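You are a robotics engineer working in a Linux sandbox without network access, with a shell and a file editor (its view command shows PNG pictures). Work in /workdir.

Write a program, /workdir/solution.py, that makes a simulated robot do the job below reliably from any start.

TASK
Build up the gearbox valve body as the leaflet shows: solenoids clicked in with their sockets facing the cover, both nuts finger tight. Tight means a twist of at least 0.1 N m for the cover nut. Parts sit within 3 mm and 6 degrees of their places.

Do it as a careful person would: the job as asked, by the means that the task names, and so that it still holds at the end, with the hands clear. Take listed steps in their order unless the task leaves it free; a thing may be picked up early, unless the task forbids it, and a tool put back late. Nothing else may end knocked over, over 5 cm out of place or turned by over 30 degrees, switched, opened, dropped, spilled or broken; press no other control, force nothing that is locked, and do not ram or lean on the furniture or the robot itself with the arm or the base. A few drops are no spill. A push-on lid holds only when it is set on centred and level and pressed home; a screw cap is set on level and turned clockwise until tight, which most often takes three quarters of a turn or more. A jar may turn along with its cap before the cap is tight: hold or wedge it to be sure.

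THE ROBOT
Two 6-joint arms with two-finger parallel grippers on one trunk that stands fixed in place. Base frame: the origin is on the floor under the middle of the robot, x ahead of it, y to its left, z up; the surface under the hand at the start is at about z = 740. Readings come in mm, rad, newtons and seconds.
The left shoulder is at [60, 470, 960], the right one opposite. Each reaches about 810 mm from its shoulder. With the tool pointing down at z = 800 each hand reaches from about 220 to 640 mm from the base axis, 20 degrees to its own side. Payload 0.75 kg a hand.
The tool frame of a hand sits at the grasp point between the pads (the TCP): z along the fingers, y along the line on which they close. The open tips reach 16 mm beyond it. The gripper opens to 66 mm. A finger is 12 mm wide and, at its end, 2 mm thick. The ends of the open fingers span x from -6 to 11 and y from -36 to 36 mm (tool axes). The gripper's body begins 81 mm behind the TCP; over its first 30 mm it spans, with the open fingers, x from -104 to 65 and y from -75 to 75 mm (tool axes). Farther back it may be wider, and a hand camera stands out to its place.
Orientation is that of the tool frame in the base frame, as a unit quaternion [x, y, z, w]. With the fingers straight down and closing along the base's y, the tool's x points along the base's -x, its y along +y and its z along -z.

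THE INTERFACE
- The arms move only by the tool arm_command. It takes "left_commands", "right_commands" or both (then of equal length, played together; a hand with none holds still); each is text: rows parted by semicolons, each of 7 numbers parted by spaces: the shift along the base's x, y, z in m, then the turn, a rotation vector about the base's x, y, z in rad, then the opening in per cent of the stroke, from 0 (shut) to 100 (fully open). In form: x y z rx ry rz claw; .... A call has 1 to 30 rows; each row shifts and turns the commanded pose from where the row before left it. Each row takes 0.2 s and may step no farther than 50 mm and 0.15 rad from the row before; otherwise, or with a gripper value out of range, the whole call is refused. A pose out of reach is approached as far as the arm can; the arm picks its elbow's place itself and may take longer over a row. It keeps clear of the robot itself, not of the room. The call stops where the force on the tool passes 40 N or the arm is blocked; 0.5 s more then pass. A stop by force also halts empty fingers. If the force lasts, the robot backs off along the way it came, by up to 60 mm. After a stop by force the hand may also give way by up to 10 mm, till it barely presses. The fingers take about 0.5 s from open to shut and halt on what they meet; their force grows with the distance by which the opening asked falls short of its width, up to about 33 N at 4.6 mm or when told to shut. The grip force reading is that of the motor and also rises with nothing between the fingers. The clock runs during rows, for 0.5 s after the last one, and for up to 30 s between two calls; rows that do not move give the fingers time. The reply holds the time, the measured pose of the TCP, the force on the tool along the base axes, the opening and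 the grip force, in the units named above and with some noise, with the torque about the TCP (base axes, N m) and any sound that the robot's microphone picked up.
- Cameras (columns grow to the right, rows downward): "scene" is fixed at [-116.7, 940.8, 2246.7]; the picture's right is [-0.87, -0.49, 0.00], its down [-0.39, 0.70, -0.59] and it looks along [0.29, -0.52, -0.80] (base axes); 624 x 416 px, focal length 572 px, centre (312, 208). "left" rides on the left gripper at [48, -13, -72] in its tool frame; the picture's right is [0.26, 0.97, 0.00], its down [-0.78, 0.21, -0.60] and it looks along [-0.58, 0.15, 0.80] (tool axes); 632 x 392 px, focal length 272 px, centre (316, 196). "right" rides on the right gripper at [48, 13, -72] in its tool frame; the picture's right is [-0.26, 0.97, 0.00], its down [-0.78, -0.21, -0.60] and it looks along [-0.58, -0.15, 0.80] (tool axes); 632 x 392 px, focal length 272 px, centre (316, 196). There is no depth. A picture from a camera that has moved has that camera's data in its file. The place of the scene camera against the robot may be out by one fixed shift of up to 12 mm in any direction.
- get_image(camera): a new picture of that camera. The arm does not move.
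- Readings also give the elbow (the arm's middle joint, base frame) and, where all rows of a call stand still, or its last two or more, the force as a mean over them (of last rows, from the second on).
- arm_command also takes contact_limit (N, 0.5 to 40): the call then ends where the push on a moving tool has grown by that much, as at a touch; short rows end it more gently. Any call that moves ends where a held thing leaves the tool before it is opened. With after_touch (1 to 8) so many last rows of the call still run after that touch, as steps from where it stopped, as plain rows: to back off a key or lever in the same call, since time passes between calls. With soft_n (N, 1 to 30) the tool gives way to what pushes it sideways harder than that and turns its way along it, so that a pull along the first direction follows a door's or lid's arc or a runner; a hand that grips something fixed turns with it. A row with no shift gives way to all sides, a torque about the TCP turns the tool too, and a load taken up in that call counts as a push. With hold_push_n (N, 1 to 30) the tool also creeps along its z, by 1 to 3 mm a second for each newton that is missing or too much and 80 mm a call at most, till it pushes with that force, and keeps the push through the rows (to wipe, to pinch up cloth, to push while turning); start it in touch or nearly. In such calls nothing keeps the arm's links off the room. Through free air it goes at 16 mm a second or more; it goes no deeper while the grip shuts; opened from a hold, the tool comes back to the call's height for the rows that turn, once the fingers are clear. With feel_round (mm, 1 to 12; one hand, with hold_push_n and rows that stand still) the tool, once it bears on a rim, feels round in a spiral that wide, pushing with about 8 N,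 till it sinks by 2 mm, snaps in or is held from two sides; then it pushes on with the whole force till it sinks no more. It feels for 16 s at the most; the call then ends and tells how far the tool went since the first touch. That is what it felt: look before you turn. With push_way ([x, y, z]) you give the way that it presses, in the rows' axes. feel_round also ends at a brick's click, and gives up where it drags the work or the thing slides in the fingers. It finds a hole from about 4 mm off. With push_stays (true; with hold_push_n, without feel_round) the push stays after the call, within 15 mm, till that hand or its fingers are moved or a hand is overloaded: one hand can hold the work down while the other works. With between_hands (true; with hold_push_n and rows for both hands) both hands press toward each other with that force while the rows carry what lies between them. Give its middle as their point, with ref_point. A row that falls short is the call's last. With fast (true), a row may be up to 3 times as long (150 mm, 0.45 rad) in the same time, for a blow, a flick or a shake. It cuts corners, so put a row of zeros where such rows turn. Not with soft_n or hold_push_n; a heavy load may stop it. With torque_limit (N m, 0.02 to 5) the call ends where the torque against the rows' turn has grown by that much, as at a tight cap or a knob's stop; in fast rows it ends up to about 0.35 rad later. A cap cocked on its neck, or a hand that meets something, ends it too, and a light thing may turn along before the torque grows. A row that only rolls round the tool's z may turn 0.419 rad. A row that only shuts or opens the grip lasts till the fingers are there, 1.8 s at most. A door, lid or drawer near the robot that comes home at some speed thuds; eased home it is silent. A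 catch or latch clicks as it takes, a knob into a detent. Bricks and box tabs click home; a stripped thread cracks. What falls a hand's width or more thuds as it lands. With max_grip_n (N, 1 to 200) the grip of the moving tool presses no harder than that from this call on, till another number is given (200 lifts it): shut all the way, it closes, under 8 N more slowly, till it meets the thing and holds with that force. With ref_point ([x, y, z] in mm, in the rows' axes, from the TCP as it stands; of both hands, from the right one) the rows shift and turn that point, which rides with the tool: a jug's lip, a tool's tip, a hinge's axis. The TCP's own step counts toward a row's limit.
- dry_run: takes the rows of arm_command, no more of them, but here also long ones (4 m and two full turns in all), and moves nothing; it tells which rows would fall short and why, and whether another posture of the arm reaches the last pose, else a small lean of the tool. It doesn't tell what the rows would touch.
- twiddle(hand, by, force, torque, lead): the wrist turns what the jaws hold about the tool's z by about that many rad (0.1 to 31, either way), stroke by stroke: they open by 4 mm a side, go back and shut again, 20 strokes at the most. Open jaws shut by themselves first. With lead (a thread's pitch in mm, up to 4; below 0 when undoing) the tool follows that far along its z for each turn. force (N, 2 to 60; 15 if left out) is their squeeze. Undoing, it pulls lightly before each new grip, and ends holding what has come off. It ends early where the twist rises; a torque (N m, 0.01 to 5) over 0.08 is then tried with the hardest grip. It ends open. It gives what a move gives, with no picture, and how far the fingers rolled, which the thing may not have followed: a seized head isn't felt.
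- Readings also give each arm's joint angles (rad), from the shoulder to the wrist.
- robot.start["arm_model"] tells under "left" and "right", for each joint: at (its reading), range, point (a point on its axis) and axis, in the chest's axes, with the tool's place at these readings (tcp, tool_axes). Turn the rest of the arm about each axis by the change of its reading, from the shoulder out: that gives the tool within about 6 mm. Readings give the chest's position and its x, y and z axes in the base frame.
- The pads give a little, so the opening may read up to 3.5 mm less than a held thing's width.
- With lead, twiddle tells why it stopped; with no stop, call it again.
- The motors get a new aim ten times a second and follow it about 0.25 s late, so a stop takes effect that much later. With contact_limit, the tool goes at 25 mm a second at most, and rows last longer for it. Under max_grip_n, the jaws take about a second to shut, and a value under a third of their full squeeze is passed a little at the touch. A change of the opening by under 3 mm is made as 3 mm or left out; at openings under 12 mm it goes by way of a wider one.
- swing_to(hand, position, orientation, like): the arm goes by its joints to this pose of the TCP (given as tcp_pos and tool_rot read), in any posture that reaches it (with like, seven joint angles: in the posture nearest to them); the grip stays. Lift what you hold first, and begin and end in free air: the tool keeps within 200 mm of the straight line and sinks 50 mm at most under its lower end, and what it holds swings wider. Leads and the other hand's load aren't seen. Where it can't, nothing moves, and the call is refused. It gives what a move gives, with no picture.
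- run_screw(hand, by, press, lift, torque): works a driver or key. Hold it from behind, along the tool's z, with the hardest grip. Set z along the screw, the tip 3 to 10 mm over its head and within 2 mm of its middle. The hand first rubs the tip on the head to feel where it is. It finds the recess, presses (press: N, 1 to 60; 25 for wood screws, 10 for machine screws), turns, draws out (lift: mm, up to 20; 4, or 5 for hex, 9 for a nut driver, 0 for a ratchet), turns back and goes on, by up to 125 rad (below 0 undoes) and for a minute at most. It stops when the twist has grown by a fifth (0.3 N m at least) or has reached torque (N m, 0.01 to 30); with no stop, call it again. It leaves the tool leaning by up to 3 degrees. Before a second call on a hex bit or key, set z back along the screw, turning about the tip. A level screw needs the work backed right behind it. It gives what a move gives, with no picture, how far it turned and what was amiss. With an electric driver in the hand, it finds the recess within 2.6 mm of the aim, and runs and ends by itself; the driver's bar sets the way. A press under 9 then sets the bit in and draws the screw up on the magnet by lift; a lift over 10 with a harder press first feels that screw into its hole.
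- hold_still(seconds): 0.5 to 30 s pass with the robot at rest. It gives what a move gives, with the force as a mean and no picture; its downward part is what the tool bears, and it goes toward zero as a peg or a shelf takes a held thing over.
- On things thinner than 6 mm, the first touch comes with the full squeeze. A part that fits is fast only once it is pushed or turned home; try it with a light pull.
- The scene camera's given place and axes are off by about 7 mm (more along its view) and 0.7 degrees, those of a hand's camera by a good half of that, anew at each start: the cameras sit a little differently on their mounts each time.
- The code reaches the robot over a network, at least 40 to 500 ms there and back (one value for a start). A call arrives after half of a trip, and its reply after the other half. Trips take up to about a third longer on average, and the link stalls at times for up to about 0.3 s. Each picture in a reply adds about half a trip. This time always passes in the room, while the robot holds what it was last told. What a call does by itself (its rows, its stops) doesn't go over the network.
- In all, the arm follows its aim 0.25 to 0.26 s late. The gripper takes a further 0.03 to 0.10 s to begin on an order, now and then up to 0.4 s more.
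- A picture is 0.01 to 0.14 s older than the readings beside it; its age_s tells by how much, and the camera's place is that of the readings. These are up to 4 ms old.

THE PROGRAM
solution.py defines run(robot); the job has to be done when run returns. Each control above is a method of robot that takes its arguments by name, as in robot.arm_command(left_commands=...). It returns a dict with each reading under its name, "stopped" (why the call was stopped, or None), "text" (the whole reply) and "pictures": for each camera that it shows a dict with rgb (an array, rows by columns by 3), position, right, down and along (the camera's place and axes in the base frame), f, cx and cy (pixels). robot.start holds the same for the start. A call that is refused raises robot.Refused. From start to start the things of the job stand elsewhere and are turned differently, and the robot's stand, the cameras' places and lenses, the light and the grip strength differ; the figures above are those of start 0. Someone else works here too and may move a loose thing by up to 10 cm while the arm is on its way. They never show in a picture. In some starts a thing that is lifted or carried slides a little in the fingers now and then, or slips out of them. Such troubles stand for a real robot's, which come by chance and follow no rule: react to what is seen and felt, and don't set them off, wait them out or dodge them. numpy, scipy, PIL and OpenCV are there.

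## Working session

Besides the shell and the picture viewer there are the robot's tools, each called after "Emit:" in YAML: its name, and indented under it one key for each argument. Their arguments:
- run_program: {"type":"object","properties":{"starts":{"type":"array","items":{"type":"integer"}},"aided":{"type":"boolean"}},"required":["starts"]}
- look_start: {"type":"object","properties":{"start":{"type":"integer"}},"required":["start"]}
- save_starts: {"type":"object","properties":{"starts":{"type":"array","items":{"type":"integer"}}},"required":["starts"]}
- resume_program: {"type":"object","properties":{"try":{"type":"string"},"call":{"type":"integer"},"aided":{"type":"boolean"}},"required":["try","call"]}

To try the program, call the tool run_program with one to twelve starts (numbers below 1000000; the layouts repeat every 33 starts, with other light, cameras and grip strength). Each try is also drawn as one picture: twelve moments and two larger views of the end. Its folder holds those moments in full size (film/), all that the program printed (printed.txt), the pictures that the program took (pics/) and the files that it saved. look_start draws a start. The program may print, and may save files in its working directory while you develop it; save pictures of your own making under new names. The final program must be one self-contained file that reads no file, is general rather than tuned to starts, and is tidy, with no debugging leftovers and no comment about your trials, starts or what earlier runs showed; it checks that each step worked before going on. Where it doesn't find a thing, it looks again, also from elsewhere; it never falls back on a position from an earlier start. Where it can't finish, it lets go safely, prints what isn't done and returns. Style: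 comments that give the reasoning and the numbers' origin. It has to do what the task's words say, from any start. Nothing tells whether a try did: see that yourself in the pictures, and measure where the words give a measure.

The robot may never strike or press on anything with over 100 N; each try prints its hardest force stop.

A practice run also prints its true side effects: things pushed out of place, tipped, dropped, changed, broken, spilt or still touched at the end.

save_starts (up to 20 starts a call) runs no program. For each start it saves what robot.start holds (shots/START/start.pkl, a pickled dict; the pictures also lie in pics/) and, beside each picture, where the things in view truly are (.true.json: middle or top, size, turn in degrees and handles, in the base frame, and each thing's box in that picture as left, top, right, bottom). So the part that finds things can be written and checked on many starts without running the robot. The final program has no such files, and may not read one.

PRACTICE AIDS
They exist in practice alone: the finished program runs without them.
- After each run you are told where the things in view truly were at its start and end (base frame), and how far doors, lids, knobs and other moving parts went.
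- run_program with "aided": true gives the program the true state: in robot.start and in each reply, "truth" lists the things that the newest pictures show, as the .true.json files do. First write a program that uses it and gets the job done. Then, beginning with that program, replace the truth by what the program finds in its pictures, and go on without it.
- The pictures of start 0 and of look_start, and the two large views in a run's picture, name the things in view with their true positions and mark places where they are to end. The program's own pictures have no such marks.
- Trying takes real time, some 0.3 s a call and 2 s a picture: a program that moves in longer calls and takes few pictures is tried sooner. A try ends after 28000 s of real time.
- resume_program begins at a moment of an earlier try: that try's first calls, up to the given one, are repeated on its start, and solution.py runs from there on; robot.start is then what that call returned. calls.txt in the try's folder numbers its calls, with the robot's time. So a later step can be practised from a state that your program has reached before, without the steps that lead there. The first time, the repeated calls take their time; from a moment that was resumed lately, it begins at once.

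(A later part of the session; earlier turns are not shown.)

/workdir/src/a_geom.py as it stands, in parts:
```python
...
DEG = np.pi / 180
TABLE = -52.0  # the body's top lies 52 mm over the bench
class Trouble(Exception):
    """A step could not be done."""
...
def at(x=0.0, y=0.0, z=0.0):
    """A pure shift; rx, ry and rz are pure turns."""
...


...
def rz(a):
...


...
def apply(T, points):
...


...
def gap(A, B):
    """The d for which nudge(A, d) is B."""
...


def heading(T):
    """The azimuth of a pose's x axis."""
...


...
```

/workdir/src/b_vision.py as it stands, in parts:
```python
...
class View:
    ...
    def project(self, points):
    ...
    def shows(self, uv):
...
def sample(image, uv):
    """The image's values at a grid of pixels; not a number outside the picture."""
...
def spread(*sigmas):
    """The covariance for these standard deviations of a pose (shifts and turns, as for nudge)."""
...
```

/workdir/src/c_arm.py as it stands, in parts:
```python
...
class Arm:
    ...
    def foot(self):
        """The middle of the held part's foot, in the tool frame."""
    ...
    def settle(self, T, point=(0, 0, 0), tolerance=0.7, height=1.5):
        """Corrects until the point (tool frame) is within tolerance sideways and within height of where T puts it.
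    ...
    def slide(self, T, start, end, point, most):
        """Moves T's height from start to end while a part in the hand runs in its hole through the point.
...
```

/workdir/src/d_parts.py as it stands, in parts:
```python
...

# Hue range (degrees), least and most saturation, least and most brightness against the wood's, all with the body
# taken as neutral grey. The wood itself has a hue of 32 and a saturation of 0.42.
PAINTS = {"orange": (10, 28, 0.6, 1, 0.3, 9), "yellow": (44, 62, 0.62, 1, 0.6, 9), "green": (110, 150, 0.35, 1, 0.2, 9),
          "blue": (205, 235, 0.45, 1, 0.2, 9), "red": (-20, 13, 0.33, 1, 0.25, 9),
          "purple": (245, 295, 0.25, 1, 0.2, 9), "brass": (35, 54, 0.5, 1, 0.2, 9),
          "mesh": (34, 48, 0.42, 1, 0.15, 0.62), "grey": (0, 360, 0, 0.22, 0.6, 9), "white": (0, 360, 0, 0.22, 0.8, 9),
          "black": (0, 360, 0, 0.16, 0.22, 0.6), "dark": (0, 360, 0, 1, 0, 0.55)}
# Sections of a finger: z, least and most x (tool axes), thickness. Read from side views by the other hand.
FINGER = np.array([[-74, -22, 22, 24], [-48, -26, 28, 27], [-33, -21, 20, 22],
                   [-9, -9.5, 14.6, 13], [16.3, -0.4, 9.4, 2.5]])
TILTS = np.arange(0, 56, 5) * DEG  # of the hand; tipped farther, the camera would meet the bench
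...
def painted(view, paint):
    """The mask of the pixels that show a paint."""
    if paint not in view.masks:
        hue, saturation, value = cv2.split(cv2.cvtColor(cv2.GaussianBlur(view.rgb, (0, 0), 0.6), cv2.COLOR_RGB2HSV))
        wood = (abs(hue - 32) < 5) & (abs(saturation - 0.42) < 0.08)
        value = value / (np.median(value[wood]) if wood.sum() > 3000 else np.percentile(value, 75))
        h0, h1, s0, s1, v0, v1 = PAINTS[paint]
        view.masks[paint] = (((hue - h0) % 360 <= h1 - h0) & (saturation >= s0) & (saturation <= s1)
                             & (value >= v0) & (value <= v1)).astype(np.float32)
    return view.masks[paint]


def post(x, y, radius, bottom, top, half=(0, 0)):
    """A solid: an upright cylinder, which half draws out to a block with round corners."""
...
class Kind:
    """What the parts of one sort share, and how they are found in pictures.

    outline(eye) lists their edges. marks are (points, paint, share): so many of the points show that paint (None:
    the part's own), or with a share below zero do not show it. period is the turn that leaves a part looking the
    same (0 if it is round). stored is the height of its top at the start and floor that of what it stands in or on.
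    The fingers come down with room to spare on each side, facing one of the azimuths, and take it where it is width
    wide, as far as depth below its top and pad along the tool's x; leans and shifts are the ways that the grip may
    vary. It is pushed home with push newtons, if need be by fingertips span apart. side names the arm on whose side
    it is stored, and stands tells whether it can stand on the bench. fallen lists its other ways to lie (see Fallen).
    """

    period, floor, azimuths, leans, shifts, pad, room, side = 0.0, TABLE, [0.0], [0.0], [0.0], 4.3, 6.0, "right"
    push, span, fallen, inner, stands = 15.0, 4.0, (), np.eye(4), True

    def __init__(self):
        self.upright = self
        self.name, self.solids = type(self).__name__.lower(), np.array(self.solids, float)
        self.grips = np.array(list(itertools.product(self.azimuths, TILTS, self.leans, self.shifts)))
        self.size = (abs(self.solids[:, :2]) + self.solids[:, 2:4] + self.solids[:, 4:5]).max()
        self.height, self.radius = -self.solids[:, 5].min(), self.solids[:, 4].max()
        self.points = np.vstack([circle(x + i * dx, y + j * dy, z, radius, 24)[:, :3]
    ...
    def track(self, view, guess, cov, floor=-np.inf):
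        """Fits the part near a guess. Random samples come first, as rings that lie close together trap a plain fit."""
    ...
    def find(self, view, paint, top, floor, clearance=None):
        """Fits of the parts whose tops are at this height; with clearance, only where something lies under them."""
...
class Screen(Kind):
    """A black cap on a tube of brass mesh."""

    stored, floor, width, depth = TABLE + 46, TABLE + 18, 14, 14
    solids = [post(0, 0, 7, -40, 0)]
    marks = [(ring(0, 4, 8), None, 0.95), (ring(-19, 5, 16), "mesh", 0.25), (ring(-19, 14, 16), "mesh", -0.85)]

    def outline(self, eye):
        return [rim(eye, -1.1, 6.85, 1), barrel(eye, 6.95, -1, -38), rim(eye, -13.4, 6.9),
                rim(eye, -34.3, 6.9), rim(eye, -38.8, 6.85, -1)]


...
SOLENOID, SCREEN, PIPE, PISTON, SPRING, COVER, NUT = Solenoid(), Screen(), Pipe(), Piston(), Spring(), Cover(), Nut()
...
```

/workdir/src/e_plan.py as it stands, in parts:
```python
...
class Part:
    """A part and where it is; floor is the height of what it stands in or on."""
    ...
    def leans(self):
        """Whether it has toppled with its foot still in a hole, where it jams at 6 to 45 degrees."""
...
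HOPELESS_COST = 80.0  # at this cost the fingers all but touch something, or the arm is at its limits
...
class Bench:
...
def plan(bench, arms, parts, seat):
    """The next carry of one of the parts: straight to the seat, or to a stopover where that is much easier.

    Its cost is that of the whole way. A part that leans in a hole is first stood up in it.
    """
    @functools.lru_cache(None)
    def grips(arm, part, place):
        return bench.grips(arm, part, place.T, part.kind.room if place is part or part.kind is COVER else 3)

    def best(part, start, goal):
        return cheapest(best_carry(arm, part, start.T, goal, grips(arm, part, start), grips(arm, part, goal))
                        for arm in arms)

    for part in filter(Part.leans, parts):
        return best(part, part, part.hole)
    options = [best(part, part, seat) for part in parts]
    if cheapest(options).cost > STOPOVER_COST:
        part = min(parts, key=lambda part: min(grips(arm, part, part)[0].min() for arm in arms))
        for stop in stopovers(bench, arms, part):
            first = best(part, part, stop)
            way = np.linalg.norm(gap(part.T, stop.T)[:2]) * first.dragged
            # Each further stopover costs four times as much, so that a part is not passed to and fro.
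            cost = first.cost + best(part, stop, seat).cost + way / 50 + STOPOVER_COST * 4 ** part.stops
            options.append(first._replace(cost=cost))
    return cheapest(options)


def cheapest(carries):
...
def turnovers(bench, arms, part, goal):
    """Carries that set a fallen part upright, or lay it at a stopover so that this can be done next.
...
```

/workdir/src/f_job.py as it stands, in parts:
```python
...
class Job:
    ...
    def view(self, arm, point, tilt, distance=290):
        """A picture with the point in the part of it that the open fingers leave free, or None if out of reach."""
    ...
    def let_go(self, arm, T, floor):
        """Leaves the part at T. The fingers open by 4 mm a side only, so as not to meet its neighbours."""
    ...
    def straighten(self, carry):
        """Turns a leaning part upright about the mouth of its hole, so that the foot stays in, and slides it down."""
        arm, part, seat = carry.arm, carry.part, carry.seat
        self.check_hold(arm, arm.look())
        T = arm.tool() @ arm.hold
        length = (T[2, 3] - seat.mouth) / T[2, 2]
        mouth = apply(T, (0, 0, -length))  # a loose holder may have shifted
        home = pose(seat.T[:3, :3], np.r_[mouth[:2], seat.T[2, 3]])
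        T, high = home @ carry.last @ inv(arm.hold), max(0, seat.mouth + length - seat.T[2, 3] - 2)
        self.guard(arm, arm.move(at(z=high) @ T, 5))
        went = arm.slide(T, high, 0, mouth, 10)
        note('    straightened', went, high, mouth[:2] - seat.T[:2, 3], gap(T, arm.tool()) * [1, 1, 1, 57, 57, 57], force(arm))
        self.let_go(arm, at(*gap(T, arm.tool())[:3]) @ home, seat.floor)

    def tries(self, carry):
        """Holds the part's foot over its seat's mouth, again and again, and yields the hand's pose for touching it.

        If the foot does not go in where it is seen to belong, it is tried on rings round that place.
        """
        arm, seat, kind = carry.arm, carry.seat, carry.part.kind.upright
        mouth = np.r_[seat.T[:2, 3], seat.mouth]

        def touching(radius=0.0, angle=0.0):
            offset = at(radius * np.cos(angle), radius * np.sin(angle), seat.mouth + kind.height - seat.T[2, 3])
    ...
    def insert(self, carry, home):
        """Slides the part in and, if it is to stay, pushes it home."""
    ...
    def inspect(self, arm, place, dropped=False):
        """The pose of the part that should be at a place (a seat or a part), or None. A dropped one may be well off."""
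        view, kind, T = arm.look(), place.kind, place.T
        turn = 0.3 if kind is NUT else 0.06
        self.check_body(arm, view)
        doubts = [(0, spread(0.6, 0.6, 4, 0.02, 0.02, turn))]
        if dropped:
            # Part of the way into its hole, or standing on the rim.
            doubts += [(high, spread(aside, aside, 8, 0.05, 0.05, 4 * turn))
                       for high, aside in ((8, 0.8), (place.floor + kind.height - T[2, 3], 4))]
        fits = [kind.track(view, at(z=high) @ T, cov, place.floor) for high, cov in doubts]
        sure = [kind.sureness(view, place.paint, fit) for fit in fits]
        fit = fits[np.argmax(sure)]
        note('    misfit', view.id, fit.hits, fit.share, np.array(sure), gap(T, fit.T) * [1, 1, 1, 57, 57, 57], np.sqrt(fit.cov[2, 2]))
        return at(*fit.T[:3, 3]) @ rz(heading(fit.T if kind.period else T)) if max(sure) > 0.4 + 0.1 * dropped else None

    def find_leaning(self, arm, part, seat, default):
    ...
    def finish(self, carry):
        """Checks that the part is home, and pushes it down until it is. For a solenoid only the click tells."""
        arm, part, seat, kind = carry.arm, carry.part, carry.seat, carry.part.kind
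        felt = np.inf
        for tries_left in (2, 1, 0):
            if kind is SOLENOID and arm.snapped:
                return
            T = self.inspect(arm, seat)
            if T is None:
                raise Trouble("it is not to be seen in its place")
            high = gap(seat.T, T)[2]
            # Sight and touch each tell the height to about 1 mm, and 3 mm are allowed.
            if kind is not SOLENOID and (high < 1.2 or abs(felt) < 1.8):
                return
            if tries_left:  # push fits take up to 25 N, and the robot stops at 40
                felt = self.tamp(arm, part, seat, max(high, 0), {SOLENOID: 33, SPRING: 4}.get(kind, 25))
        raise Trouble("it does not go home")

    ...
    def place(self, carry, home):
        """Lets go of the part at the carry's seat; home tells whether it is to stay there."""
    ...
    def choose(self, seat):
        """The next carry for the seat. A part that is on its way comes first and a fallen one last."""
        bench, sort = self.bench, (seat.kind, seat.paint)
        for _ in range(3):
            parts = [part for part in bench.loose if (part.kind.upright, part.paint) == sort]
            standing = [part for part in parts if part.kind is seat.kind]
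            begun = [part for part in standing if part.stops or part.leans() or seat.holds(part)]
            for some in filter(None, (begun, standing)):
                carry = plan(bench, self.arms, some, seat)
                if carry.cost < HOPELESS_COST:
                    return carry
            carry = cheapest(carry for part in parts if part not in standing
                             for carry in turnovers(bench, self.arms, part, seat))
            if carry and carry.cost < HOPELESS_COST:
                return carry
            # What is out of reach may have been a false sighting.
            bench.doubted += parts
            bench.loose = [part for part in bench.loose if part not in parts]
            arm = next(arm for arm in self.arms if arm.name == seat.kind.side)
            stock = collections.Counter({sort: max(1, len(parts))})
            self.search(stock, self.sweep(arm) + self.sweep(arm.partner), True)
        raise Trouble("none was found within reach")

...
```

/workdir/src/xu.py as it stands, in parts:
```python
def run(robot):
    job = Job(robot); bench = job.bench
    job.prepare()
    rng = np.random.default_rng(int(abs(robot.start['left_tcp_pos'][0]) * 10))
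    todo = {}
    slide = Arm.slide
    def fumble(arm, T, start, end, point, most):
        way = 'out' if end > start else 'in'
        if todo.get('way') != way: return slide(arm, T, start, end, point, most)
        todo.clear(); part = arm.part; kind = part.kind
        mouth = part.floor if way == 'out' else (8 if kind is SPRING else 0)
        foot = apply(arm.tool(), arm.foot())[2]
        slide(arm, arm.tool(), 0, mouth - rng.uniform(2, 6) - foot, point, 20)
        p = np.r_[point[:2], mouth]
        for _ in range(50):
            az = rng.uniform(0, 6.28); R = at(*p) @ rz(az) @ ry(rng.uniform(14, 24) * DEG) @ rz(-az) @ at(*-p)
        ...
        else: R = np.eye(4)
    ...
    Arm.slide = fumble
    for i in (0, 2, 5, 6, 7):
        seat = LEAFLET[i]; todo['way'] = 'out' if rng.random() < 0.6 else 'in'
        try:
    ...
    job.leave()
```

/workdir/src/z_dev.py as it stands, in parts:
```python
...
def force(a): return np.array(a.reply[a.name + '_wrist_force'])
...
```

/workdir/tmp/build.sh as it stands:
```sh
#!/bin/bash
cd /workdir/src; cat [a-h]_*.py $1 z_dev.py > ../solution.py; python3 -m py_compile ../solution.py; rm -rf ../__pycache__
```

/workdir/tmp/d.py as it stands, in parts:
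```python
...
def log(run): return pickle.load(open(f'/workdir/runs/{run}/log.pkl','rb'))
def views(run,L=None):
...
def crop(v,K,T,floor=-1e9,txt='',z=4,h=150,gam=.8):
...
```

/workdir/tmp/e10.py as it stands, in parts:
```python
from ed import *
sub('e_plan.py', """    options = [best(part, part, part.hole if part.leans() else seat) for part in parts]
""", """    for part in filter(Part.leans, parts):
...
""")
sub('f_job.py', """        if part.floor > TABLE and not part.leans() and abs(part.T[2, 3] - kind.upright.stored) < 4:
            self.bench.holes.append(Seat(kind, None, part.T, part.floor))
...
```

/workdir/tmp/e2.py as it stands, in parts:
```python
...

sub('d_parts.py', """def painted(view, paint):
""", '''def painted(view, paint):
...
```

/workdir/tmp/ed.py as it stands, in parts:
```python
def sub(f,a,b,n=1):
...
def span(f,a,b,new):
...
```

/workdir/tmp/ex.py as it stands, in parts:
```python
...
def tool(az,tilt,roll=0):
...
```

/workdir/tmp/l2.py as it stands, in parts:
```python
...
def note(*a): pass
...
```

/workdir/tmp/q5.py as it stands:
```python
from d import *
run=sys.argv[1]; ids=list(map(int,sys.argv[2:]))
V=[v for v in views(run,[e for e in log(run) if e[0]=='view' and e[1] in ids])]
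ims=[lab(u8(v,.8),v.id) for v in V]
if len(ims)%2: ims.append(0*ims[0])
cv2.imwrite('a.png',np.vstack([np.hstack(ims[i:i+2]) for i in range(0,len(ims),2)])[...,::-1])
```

```bash
cd /workdir/runs; sed -n '/call 370/,$p' 045_start4/notes.txt | cut -c1-210 | sed -n '7,20p'; echo; sed -n '/call 305/,/call 378/p' 045_start6/notes.txt | cut -c1-150 | grep -v "body\|pick"; cd ../tmp; python3 q5.py 045_start6 307 313 320 324 375 378 2>&1 | tail -1
```

```text
    hold 382 48 0.89 [-0.19 -0.   -0.1   0.01  0.2   0.1 ] 48 0.89 [-0.16 -0.01 -0.15  0.    0.27  0.16]
    set down [ 0.02  2.74  0.91  0.44 -0.09  0.07]
search right [] 1
search right [] 1
search right [('scr', 'bla', 1, 0.49, 83, 124, -34, 142, False), ('scr', 'bla', 1, 0.48, 66, 116, -22, 143, False), ('scr', 'bla', 0, 0.4, 26, -86, -34, 0, False), ('scr', 'bla', 1, 0.27, 34, 103, 0, 156, False
search right [('scr', 'bla', 1, 0.49, 83, 124, -34, 142, False), ('scr', 'bla', 1, 0.48, 66, 116, -22, 143, False), ('scr', 'bla', 0, 0.4, 26, -86, -34, 0, False), ('scr', 'bla', 1, 0.27, 34, 103, 0, 156, False
search right [('scr', 'bla', 1, 0.49, 83, 124, -34, 142, False), ('scr', 'bla', 1, 0.48, 66, 116, -22, 143, False), ('scr', 'bla', 0, 0.4, 0, -80, -22, 0, False), ('scr', 'bla', 0, 0.4, 26, -86, -34, 0, False),
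search right [('scr', 'bla', 1, 0.49, 83, 124, -34, 142, False), ('scr', 'bla', 1, 0.48, 66, 116, -22, 143, False), ('scr', 'bla', 0, 0.4, 0, -80, -22, 0, False), ('scr', 'bla', 0, 0.4, 26, -86, -34, 0, False),
search right [('scr', 'bla', 1, 0.49, 83, 124, -34, 142, False), ('scr', 'bla', 1, 0.48, 66, 116, -22, 143, False), ('scr', 'bla', 0, 0.46, -126, -270, -34, 0, False), ('scr', 'bla', 0, 0.4, 0, -80, -22, 0, Fal
search right [('scr', 'bla', 0, 0.58, 20, -78, -34, 0, False), ('scr', 'bla', 0, 0.55, 0, -80, -22, 0, False), ('scr', 'bla', 1, 0.49, 83, 124, -34, 142, False), ('scr', 'bla', 1, 0.48, 66, 116, -22, 143, False
search right [('scr', 'bla', 0, 0.58, 20, -78, -34, 0, False), ('scr', 'bla', 0, 0.55, 0, -80, -22, 0, False), ('scr', 'bla', 1, 0.49, 83, 124, -34, 142, False), ('scr', 'bla', 1, 0.48, 66, 116, -22, 143, False
search left [('scr', 'bla', 0, 0.58, 20, -78, -34, 0, False), ('scr', 'bla', 0, 0.55, 0, -80, -22, 0, False), ('scr', 'bla', 1, 0.49, 83, 124, -34, 142, False), ('scr', 'bla', 1, 0.48, 66, 116, -22, 143, False)
search left [('scr', 'bla', 0, 0.58, 20, -78, -34, 0, False), ('scr', 'bla', 0, 0.55, 0, -80, -22, 0, False), ('scr', 'bla', 1, 0.49, 83, 124, -34, 142, False), ('scr', 'bla', 1, 0.48, 66, 116, -22, 143, False)
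search left [('scr', 'bla', 0, 0.58, 20, -78, -34, 0, False), ('scr', 'bla', 0, 0.55, 0, -80, -22, 0, False), ('scr', 'bla', 1, 0.49, 83, 124, -34, 142, False), ('scr', 'bla', 1, 0.48, 66, 116, -22, 143, False)

screen black left  [  0.8 -80. ] [ 0. 20.  0.  0.] 1.84 15.0 15.0 call 305  
    at [-0.2  -0.31  0.45  0.15 -0.05  0.2 ]
    width 12.5 [ 0.29 -0.01  0.46  0.3  -0.07 -0.  ]
    hold 312 38 0.56 [-0.3   0.26 -0.21 -0.08 -0.04  0.38] 39 0.57 [ 0.2   0.11 -1.25 -0.02 -1.2   0.24]
      slide 16.95 4.95 0.0 [-8.15 -0.21 16.41] [ 1.3 -6.5 14.2]
      slide 16.41 4.41 5.0 [-8.1  -0.2  16.12] [-2.5  1.5 15.7]
      slide 16.12 4.12 10 [-8.33  0.18 15.93] [ 2.9 -4.5 18.7]
    straightened False 16.76 [-0.22 -0.43] [-8.33  0.18 15.93 -1.43 -0.56 -0.46] [ 2.9 -4.5 18.7]
    misfit 320 19 0.68 [0.39] [ 0.08 -0.62 -3.8  -0.17  0.13 -0.08] 0.88
ASTRAY it is not to be seen in its place
    misfit 322 20 0.71 [0.38 0.4  0.11] [-0.1  -0.5  -3.9  -0.27 -0.28 -0.42] 1.12
    leaning 324 25 False
    misfit 326 24 0.56 [0.19 0.15 0.27] [-2.14 -3.55 -3.13  1.61  0.85 -1.8 ] 1.65
    leaning 328 25 False
search left [('scr', 'bla', 1, 1.46, -13, -83, 0, -169, True), ('scr', 'bla', 1, 0.86, 8, -83, -22, -165, False), ('scr', 'bla', 0, 0.61, -158, -244, 
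screen black right  [  0.8 -80. ] [ 0. 25.  0.  0.] 6.46 -15.0 15.0 call 336  
    at [-0.31 -0.41  0.88 -0.01 -0.02 -0.25]
    width 12.5 [-0.05  0.    0.38  0.04 -0.28  0.45]
      slide 0.0 12.0 0.0 [ 0.12 -0.34 11.75] [ 1.3  1.1 -2.8]
      slide 11.75 17.32 0.0 [-0.59 -1.02 16.29] [ 0.2  0.8 -3.8]
    hold 348 49 0.74 [ 0.19  0.07 -0.07  0.    0.35 -0.02] 49 0.74 [ 0.19  0.07 -0.11 -0.    0.59  0.03]
    over 0 [ 2.2   0.    6.14  0.39 -0.55 -0.08] 570.0
    inside [ -6.7   -1.31 -16.86  -0.9    0.87   0.27] [ 7.2  1.9 13.3]
    hold 363 14 0.2 [-0.87 -0.07 -0.48  0.01  0.04 -0.05] 24 0.32 [-4.89 -0.27 -4.01  0.02  4.02 -0.83]
    foot [ -7.39  -2.02 -16.87] -16.86
      slide 7.14 0.0 0.0 [-4.57 -0.71  4.58] [-4.5 -7.9 22.8]
      slide 4.58 0.0 0.0 [-4.42 -0.65  4.52] [-4.3 -6.5 23.3]
      slide 4.52 0.0 5.0 [-4.32 -0.65  4.42] [-5.4 -8.4 25.7]
      slide 4.42 0.0 10.0 [-4.32 -0.55  4.32] [-3.4 -8.2 28.3]
      slide 4.32 0.0 15 [-4.22 -0.65  4.21] [-4.  -9.3 32.2]
    down [-4.22 -0.65  4.21 -0.37  0.34  0.21] [-4.  -9.3 32.2]
    press 5.0 [-4.24 -0.55  4.09 -0.46  0.33  0.08] [-3.1 -6.9 25.8] 12.6
    press 10.0 [-4.34 -0.55  4.09 -0.46  0.33  0.08] [ 1.3 -2.4 27.8] 12.6
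    press 15.0 [-4.4  -0.66  3.62 -0.41  0.33  0.42] [ 1.2 -2.4 31.8] 12.6
    misfit 375 18 0.38 [0.38] [-0.04  1.16  5.22  0.03 -0.02  0.2 ] 0.37
ASTRAY it is not to be seen in its place
    misfit 377 21 0.54 [0.54 0.54 0.19] [-0.32  1.29 -0.42  0.13 -0.04  0.01] 0.72
screen black right  [  0.8 -80. ] [ 0. 25.  0.  0.] 6.46 -15.0 15.0 call 377 resume 
    misfit 378 21 0.54 [0.54] [-0.33  1.19 -0.58  0.04 -0.   -0.  ] 0.72
screen black left stop [-165.    113.03] [ 45.   270.   -40.     4.98   0.     1.  ] 2.91 0.0 0.0 call 378  turnover
```

View /workdir/tmp/a.png

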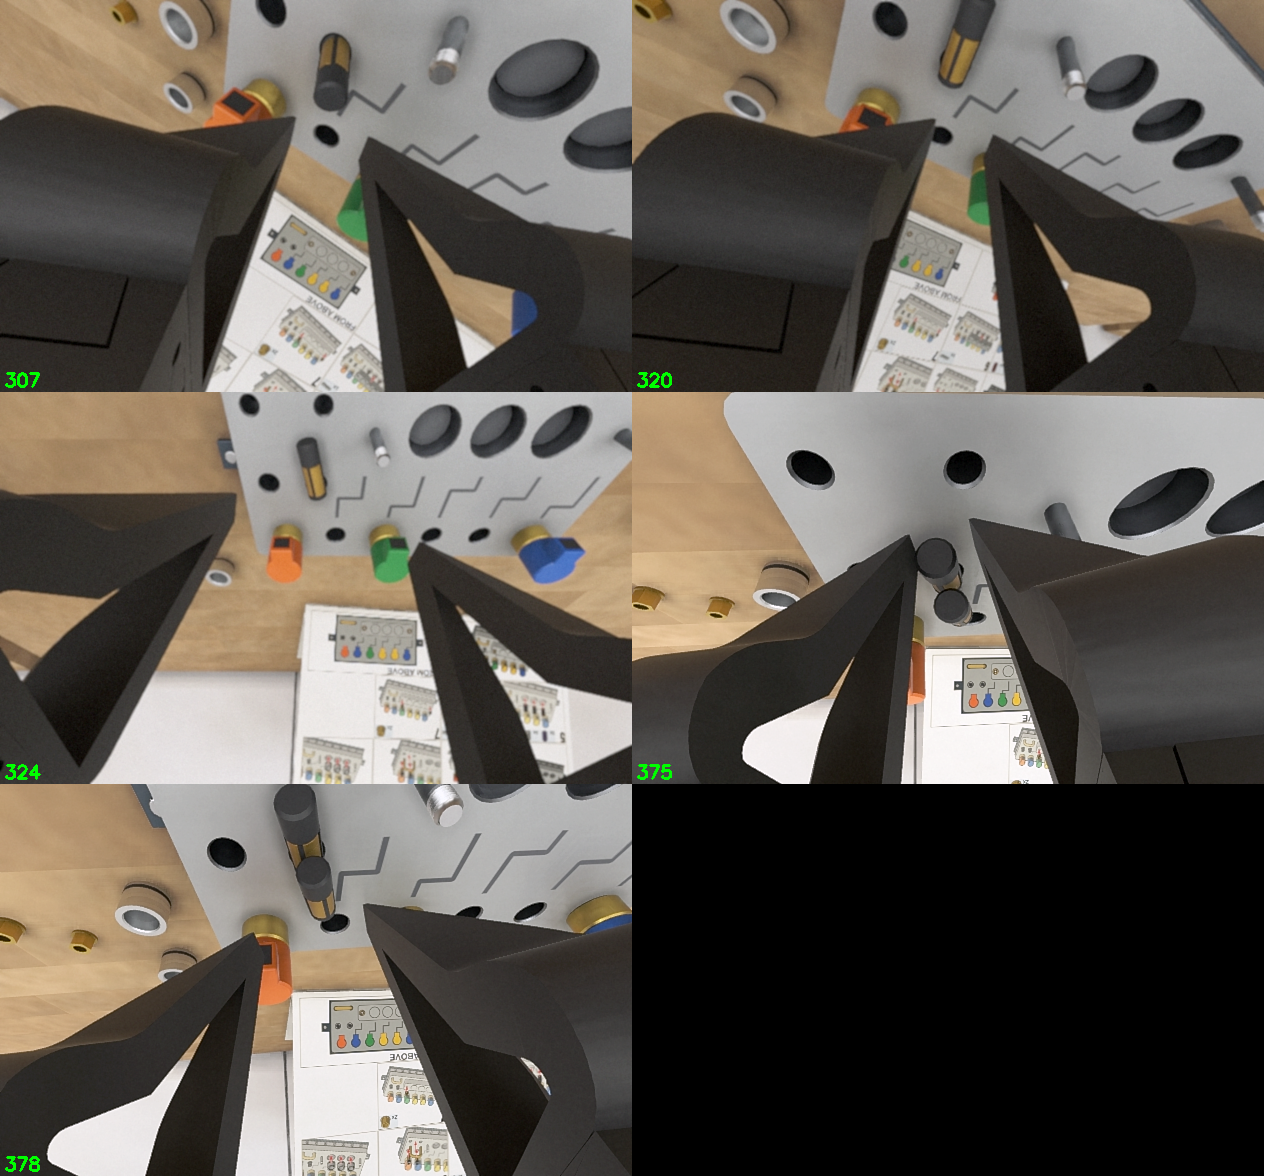

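```bash
cd /workdir/runs; python3 - <<'EOF'
import glob,re,collections,numpy as np
S=collections.defaultdict(list)
for f in sorted(glob.glob('03[0-58]_*/notes.txt')):
    k=None
    for l in open(f):
        m=re.match(r'(solenoid|screen|pipe|piston|spring|cover|nut) \w+ (left|right)',l)
        if m: k=m.group(1)
        m=re.match(r'    misfit (\d+) (\d+) ([\d.]+) \[([\d. ]+)\] \[(.*)\]',l)
        if m and len(m.group(4).split())==1: S[k].append((float(m.group(4)),int(m.group(2)),f.split('/')[0],m.group(1),m.group(5)))
for k,v in S.items():
    v.sort(); print(k,len(v),np.percentile([x[0] for x in v],[0,1,5,25,50]),np.percentile([x[1] for x in v],[0,5,50])); 
    for x in v[:3]: print('    ',x)
EOF
```

```text
screen 93 [0.78  0.78  0.816 0.85  0.87 ] [24. 28. 34.]
     (0.78, 28, '033_start45', '352', ' 0.16  0.61  1.22 -0.01 -0.16  0.09')
     (0.78, 28, '034_start60', '332', '-0.14 -0.37 -0.12 -0.08  0.13 -0.05')
     (0.81, 29, '031_start7', '378', '-0.19  0.07 -0.42 -0.24 -0.11 -0.12')
pipe 58 [0.57   0.6441 0.737  0.83   0.87  ] [23.  27.7 39. ]
     (0.57, 24, '032_start7', '665', '-0.18  0.27  2.    0.09  0.56 -0.42')
     (0.7, 28, '032_start7', '677', '-0.16  0.15 -1.45  0.08  0.46 -1.21')
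     (0.72, 34, '032_start1', '284', ' 0.44  0.28  0.29  0.1  -0.22 -2.43')
piston 275 [0.71   0.7974 0.86   0.93   0.96  ] [52. 59. 66.]
     (0.71, 52, '034_start58', '538', ' 0.31  0.41  2.45  0.02  2.85 -0.88')
     (0.75, 52, '035_start69', '380', '-0.38  0.48  6.69 -0.13 -0.38  0.03')
     (0.79, 66, '033_start50', '672', '-1.08  0.47 10.84 -0.01 -0.19  0.09')
spring 155 [0.08   0.5408 0.62   0.71   0.76  ] [ 9. 32. 39.]
     (0.08, 9, '031_start35', '669', ' -0.25   0.32 -10.87  -0.1   -0.05   0.01')
     (0.53, 27, '031_start33', '542', ' 0.54  0.21  2.46 -0.11  0.18 -0.25')
     (0.55, 28, '031_start33', '552', ' 0.5   0.2   3.61 -0.13  0.09 -0.17')
cover 46 [0.61  0.628 0.68  0.72  0.745] [ 81.   90.  101.5]
     (0.61, 81, '035_start72', '735', ' 0.86  0.8   0.6   0.05 -0.19  0.11')
     (0.65, 90, '033_start50', '901', '-0.01  0.48 -0.11  0.06 -0.16 -0.  ')
     (0.68, 93, '031_start35', '826', '-0.22  0.59 -0.59 -0.04 -0.27 -0.02')
nut 94 [0.22   0.2386 0.831  0.94   0.97  ] [14.  34.9 42. ]
     (0.22, 15, '031_start36', '856', '-0.01 -0.18  1.1  -0.13  0.05  2.44')
     (0.24, 14, '033_start47', '847', '-0.47  0.32 -6.85 -0.04 -0.01  1.36')
     (0.33, 16, '033_start47', '920', ' -0.75   0.34 -10.2   -0.01  -0.    -0.69')
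```

```bash
cd /workdir/tmp; cat > l4.py <<'EOF'
from d import *
run='045_start4'
V=views(run,[e for e in log(run) if e[0]=='view' and 386<e[1]<440])
ims=[]
for v in V:
    T=at(-165,78,TABLE+40)
    if not v.shows(v.project(T[:3,3])): continue
    fit=SCREEN.track(v,T,spread(4,4,1.2,.005,.005,.01),TABLE)
    sh=[float(np.nan_to_num(sample(painted(v,own or 'black'),v.project(apply(fit.T,p[:,:3]))[None])).mean()) for p,own,_ in SCREEN.marks+[(SCREEN.marks[1][0],'brass',0),(SCREEN.marks[2][0],'brass',0)]]
    hsv=cv2.cvtColor(cv2.GaussianBlur(v.rgb,(0,0),.6),cv2.COLOR_RGB2HSV)
    print(v.id,fit.hits,round(fit.share,2),np.round(sh,2),fit.T[:3,3],np.median(sample(hsv,v.project(apply(fit.T,SCREEN.marks[0][0][:,:3]))[None])[0],0))
    ims.append(crop(v,SCREEN,fit.T,TABLE,str(v.id),z=4,h=110))
ims=(ims+[0*ims[0]]*10)[:10]
cv2.imwrite('a.png',np.vstack([np.hstack(ims[:5]),np.hstack(ims[5:])])[...,::-1])
EOF
python3 l4.py
```

```text
388 65 0.87 [0.62 0.   0.   0.   0.  ] [-166.4    77.87  -12.23] [31.46  0.15 49.59]
390 48 0.91 [0.97 0.   0.   0.   0.  ] [-166.66   77.89  -12.19] [24.78  0.12 48.63]
392 63 0.91 [0.99 0.   0.   0.   0.  ] [-166.65   78.    -11.95] [234.45   0.04  54.03]
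408 71 0.95 [0.81 0.   0.   0.   0.  ] [-165.78   78.38  -11.75] [82.43  0.05 52.88]
```

View /workdir/tmp/a.png

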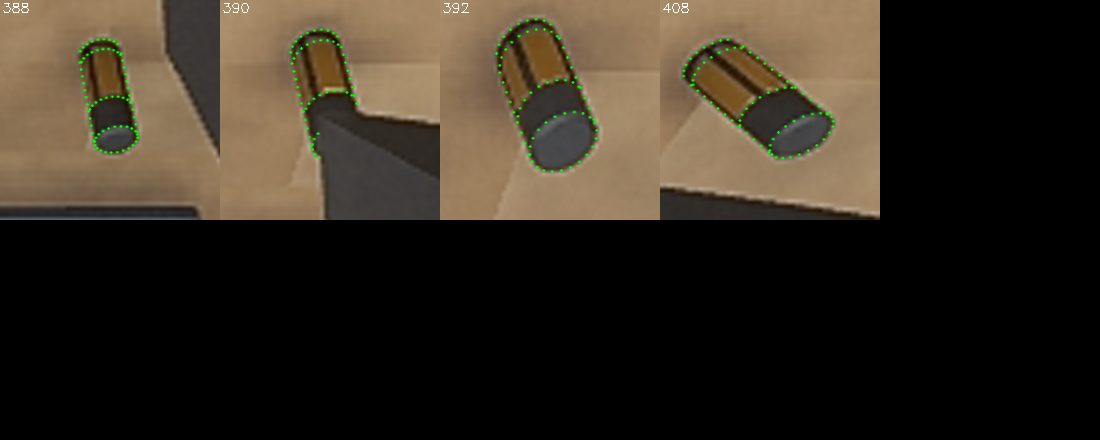

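```bash
cd /workdir/tmp; cat > l5.py <<'EOF'
from d import *
def stat(v,T):
    hue, saturation, value = cv2.split(cv2.cvtColor(cv2.GaussianBlur(v.rgb, (0, 0), 0.6), cv2.COLOR_RGB2HSV))
    wood = (abs(hue - 32) < 5) & (abs(saturation - 0.42) < 0.08)
    value = value / (np.median(value[wood]) if wood.sum() > 3000 else np.percentile(value, 75))
    c=sample(np.dstack([hue,saturation,value]),v.project(apply(T,SCREEN.marks[1][0][:,:3]))[None])[0]
    c=c[np.argsort(-c[:,1])[:5]]
    return np.median(c,0)
run='045_start4'
for v in views(run,[e for e in log(run) if e[0]=='view' and e[1] in (388,390,392,408)]): print('bench',stat(v,at(-166.5,78,-12)))
for s in (1,3,4,5,6,7):
    run=f'045_start{s}'; out=[]
    for v in views(run,[e for e in log(run) if e[0]=='view' and e[2]=='right' and 46<e[1]<60]):
        for fit in SCREEN.find(v,'black',SCREEN.stored,SCREEN.floor):
            if fit.quality>.6: out.append(stat(v,fit.T))
    print(s,' '.join(map(str,out)))
EOF
python3 l5.py
```

```text
bench [31.22  0.76  0.36]
bench [33.18  0.74  0.66]
bench [30.84  0.64  0.64]
bench [31.94  0.77  0.63]
1 [36.36  0.6   0.38] [36.    0.48  0.36] [37.66  0.56  0.36]
3 [36.09  0.62  0.46] [35.65  0.52  0.36] [36.13  0.6   0.37]
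4 [38.5   0.62  0.41] [37.91  0.66  0.41]
5 [38.15  0.6   0.4 ] [39.14  0.64  0.44] [38.19  0.53  0.42] [37.79  0.55  0.42]
6 [37.88  0.59  0.39] [37.61  0.5   0.38] [38.15  0.61  0.39]
7 [37.16  0.6   0.4 ] [36.82  0.59  0.48] [36.97  0.49  0.39] [35.98  0.45  0.37]
```

```bash
cd /workdir/tmp; cat > l6.py <<'EOF'
from d import *
for s in (1,3,4,5,6,7):
    run=f'045_start{s}'; out=[]
    for v in views(run,[e for e in log(run) if e[0]=='view' and e[2]=='right' and 46<e[1]<61]):
        out+=[(round(fit.quality,2),*map(round,fit.T[:2,3])) for fit in SCREEN.find(v,'black',SCREEN.stored,SCREEN.floor) if fit.quality>.42]
    print(s,' '.join('%.2f@%d,%d'%o for o in out))
run='045_start4'
for v in views(run,[e for e in log(run) if e[0]=='view' and e[1] in (388,390,392,408)]): print([(round(float(fit.quality),2),*map(round,fit.T[:2,3])) for fit in SCREEN.find(v,'black',TABLE+40,TABLE)],end=' ')
EOF
python3 l6.py; echo
cat > e11.py <<'EOF'
from ed import *
span('d_parts.py', "# Hue range (degrees)", "# Sections of a finger", '''# Hue range (degrees), least and most saturation, least and most brightness against the wood's, all with the body
# taken as neutral grey. The wood itself has a hue of 32 and a saturation of 0.42. The mesh mirrors what it stands on,
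# so it has a second range for the wood.
PAINTS = {"orange": (10, 28, 0.6, 1, 0.3, 9), "yellow": (44, 62, 0.62, 1, 0.6, 9), "green": (110, 150, 0.35, 1, 0.2, 9),
          "blue": (205, 235, 0.45, 1, 0.2, 9), "red": (-20, 13, 0.33, 1, 0.25, 9),
          "purple": (245, 295, 0.25, 1, 0.2, 9), "brass": (35, 54, 0.5, 1, 0.2, 9),
          "mesh": ((34, 48, 0.42, 1, 0.15, 0.62), (28, 36, 0.6, 1, 0.15, 0.8)),
          "grey": (0, 360, 0, 0.22, 0.6, 9), "white": (0, 360, 0, 0.22, 0.8, 9),
          "black": (0, 360, 0, 0.16, 0.22, 0.6), "dark": (0, 360, 0, 1, 0, 0.55)}
''')
span('d_parts.py', "        h0, h1, s0, s1, v0, v1 = PAINTS[paint]", "    return view.masks[paint]", '''        masks = [((hue - h0) % 360 <= h1 - h0) & (saturation >= s0) & (saturation <= s1) & (value >= v0) & (value <= v1)
                 for h0, h1, s0, s1, v0, v1 in np.atleast_2d(PAINTS[paint]).tolist()]
        view.masks[paint] = np.any(masks, 0).astype(np.float32)
''')
sub('d_parts.py', """    it is stored, and stands tells whether it can stand on the bench. fallen lists its other ways to lie (see Fallen).
""", """    it is stored, and stands tells whether it can stand on the bench. fallen lists its other ways to lie (see Fallen).
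    proof is the sureness that it takes to count as seen in its place.
""")
sub('d_parts.py', "push, span, fallen, inner, stands = 15.0, 4.0, (), np.eye(4), True", "push, span, fallen, inner, stands, proof = 15.0, 4.0, (), np.eye(4), True, 0.4")
sub('d_parts.py', """    solids = [post(0, 0, 7, -40, 0)]
""", """    proof = 0.62  # an empty hole explains half of its short outline
    solids = [post(0, 0, 7, -40, 0)]
""")
sub('f_job.py', """        return at(*fit.T[:3, 3]) @ rz(heading(fit.T if kind.period else T)) if max(sure) > 0.4 + 0.1 * dropped else None
""", """        if max(sure) < kind.proof + 0.1 * dropped:
            return None
        return at(*fit.T[:3, 3]) @ rz(heading(fit.T if kind.period else T))
""")
sub('f_job.py', """            high = gap(seat.T, T)[2]
""", """            high, turn = gap(seat.T, T)[[2, 5]]
            if kind is SOLENOID and abs(turn) > 4 * DEG:  # 6 degrees are allowed, and sight tells them to about 2
                raise Trouble("its socket faces aside")
""")
span('f_job.py', '''        """The next carry for the seat.''', "            # What is out of reach may", '''        """The next carry for the seat.

        A part that is on its way, or in the way on the body, comes first; one that has fallen elsewhere comes last.
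        """
        bench, sort = self.bench, (seat.kind, seat.paint)
        for _ in range(3):
            parts = [part for part in bench.loose if (part.kind.upright, part.paint) == sort]
            standing = [part for part in parts if part.kind is seat.kind]
            fallen = [part for part in parts if part.kind is not seat.kind]
            begun = [part for part in standing if part.stops or part.leans() or part.floor >= 0]
            for some in filter(None, (begun, [part for part in fallen if part.floor >= 0], standing, fallen)):
                if some[0] in standing:
                    carry = plan(bench, self.arms, some, seat)
                else:
                    carry = cheapest(carry for part in some for carry in turnovers(bench, self.arms, part, seat))
                if carry and carry.cost < HOPELESS_COST:
                    return carry
''')
span('f_job.py', "        went = arm.slide(T, high, 0, mouth, 10)\n", "\n    def tries", '''        arm.settle(at(z=high) @ T, arm.foot(), 1.5, 2.5)
        went = arm.slide(T, high, 0, mouth, 10)
        note('    straightened', went, high, mouth[:2] - seat.T[:2, 3], gap(T, arm.tool()) * [1, 1, 1, 57, 57, 57], force(arm))
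        part.T, off = seat.T, gap(T, arm.tool())[:3]
        if went or off[2] < high - 4:
            self.let_go(arm, at(*off) @ home, seat.floor)
        else:  # the foot has come out after all
            self.insert(carry, False)
''')
sub('e_plan.py', """    for part in filter(Part.leans, parts):
        return best(part, part, part.hole)
""", """    if any(map(Part.leans, parts)):
        return cheapest(best(part, part, part.hole) for part in filter(Part.leans, parts))
""")
EOF
python3 e11.py; python3 l6.py
```

```text
1 0.46@-101,-305 0.96@-162,-247 0.91@-162,-246 0.82@-181,-211
3 0.96@-153,-226 0.89@-153,-225 0.87@-168,-188
4 0.98@-124,-194 0.77@-108,-157
5 0.96@-107,-234 0.70@-99,-195 0.44@-100,-304 0.89@-107,-234 0.88@-99,-195 0.47@-99,-195
6 0.96@-157,-246 0.68@-157,-246 0.80@-160,-207
7 0.90@-146,-274 0.93@-162,-237 0.88@-147,-275 0.80@-164,-238
[] [(0.0, -146, -249), (0.04, -125, -255)] [(0.0, -133, -251), (0.05, -148, -232), (0.17, 43, -87)] [(0.31, -125, -263), (0.25, -118, -241), (0.09, -162, -273), (0.1, -146, -237), (0.1, -130, -276)] 
1 0.46@-101,-305 0.96@-162,-247 0.91@-162,-246 0.82@-181,-211
3 0.96@-153,-226 0.89@-153,-225 0.87@-168,-188
4 0.98@-124,-194 0.77@-108,-157
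5 0.96@-107,-234 0.70@-99,-195 0.45@-101,-307 0.89@-107,-234 0.88@-99,-195 0.47@-99,-195
6 0.96@-157,-246 0.68@-157,-246 0.80@-160,-207
7 0.90@-146,-274 0.93@-162,-237 0.88@-147,-275 0.80@-164,-238
[(0.55, -168, 77)] [(0.9, -167, 78), (0.0, -146, -249), (0.17, -119, -260)] [(0.91, -167, 78), (0.19, -122, -262), (0.05, -148, -232), (0.17, 43, -87), (0.07, -133, -246)] [(0.31, -125, -263), (0.25, -118, -241), (0.81, -166, 78), (0.09, -162, -273), (0.1, -146, -237), (0.24, -137, -284)] 
```

```bash
cd /workdir; rm -f runs/045_*/log.pkl; sed -i "s/for i in (0, 2, 5, 6, 7):/for i in (1, 2, 6, 7, 8, 9, 12):/; s/todo\['way'\] = 'out' if rng.random() < 0.6 else 'in'/todo['way'] = None if i == 9 else 'out' if rng.random() < 0.45 else 'in'/" src/xu.py; tail -6 src/xu.py; tmp/build.sh xu.py
```

```text
    for i in (1, 2, 6, 7, 8, 9, 12):
        seat = LEAFLET[i]; todo['way'] = None if i == 9 else 'out' if rng.random() < 0.45 else 'in'
        try:
            job.fit(seat); print(seat.kind.name, seat.paint, 'ok')
        except Trouble as t: print(seat.kind.name, seat.paint, t); note('FAILED', t); break
    job.leave()
```

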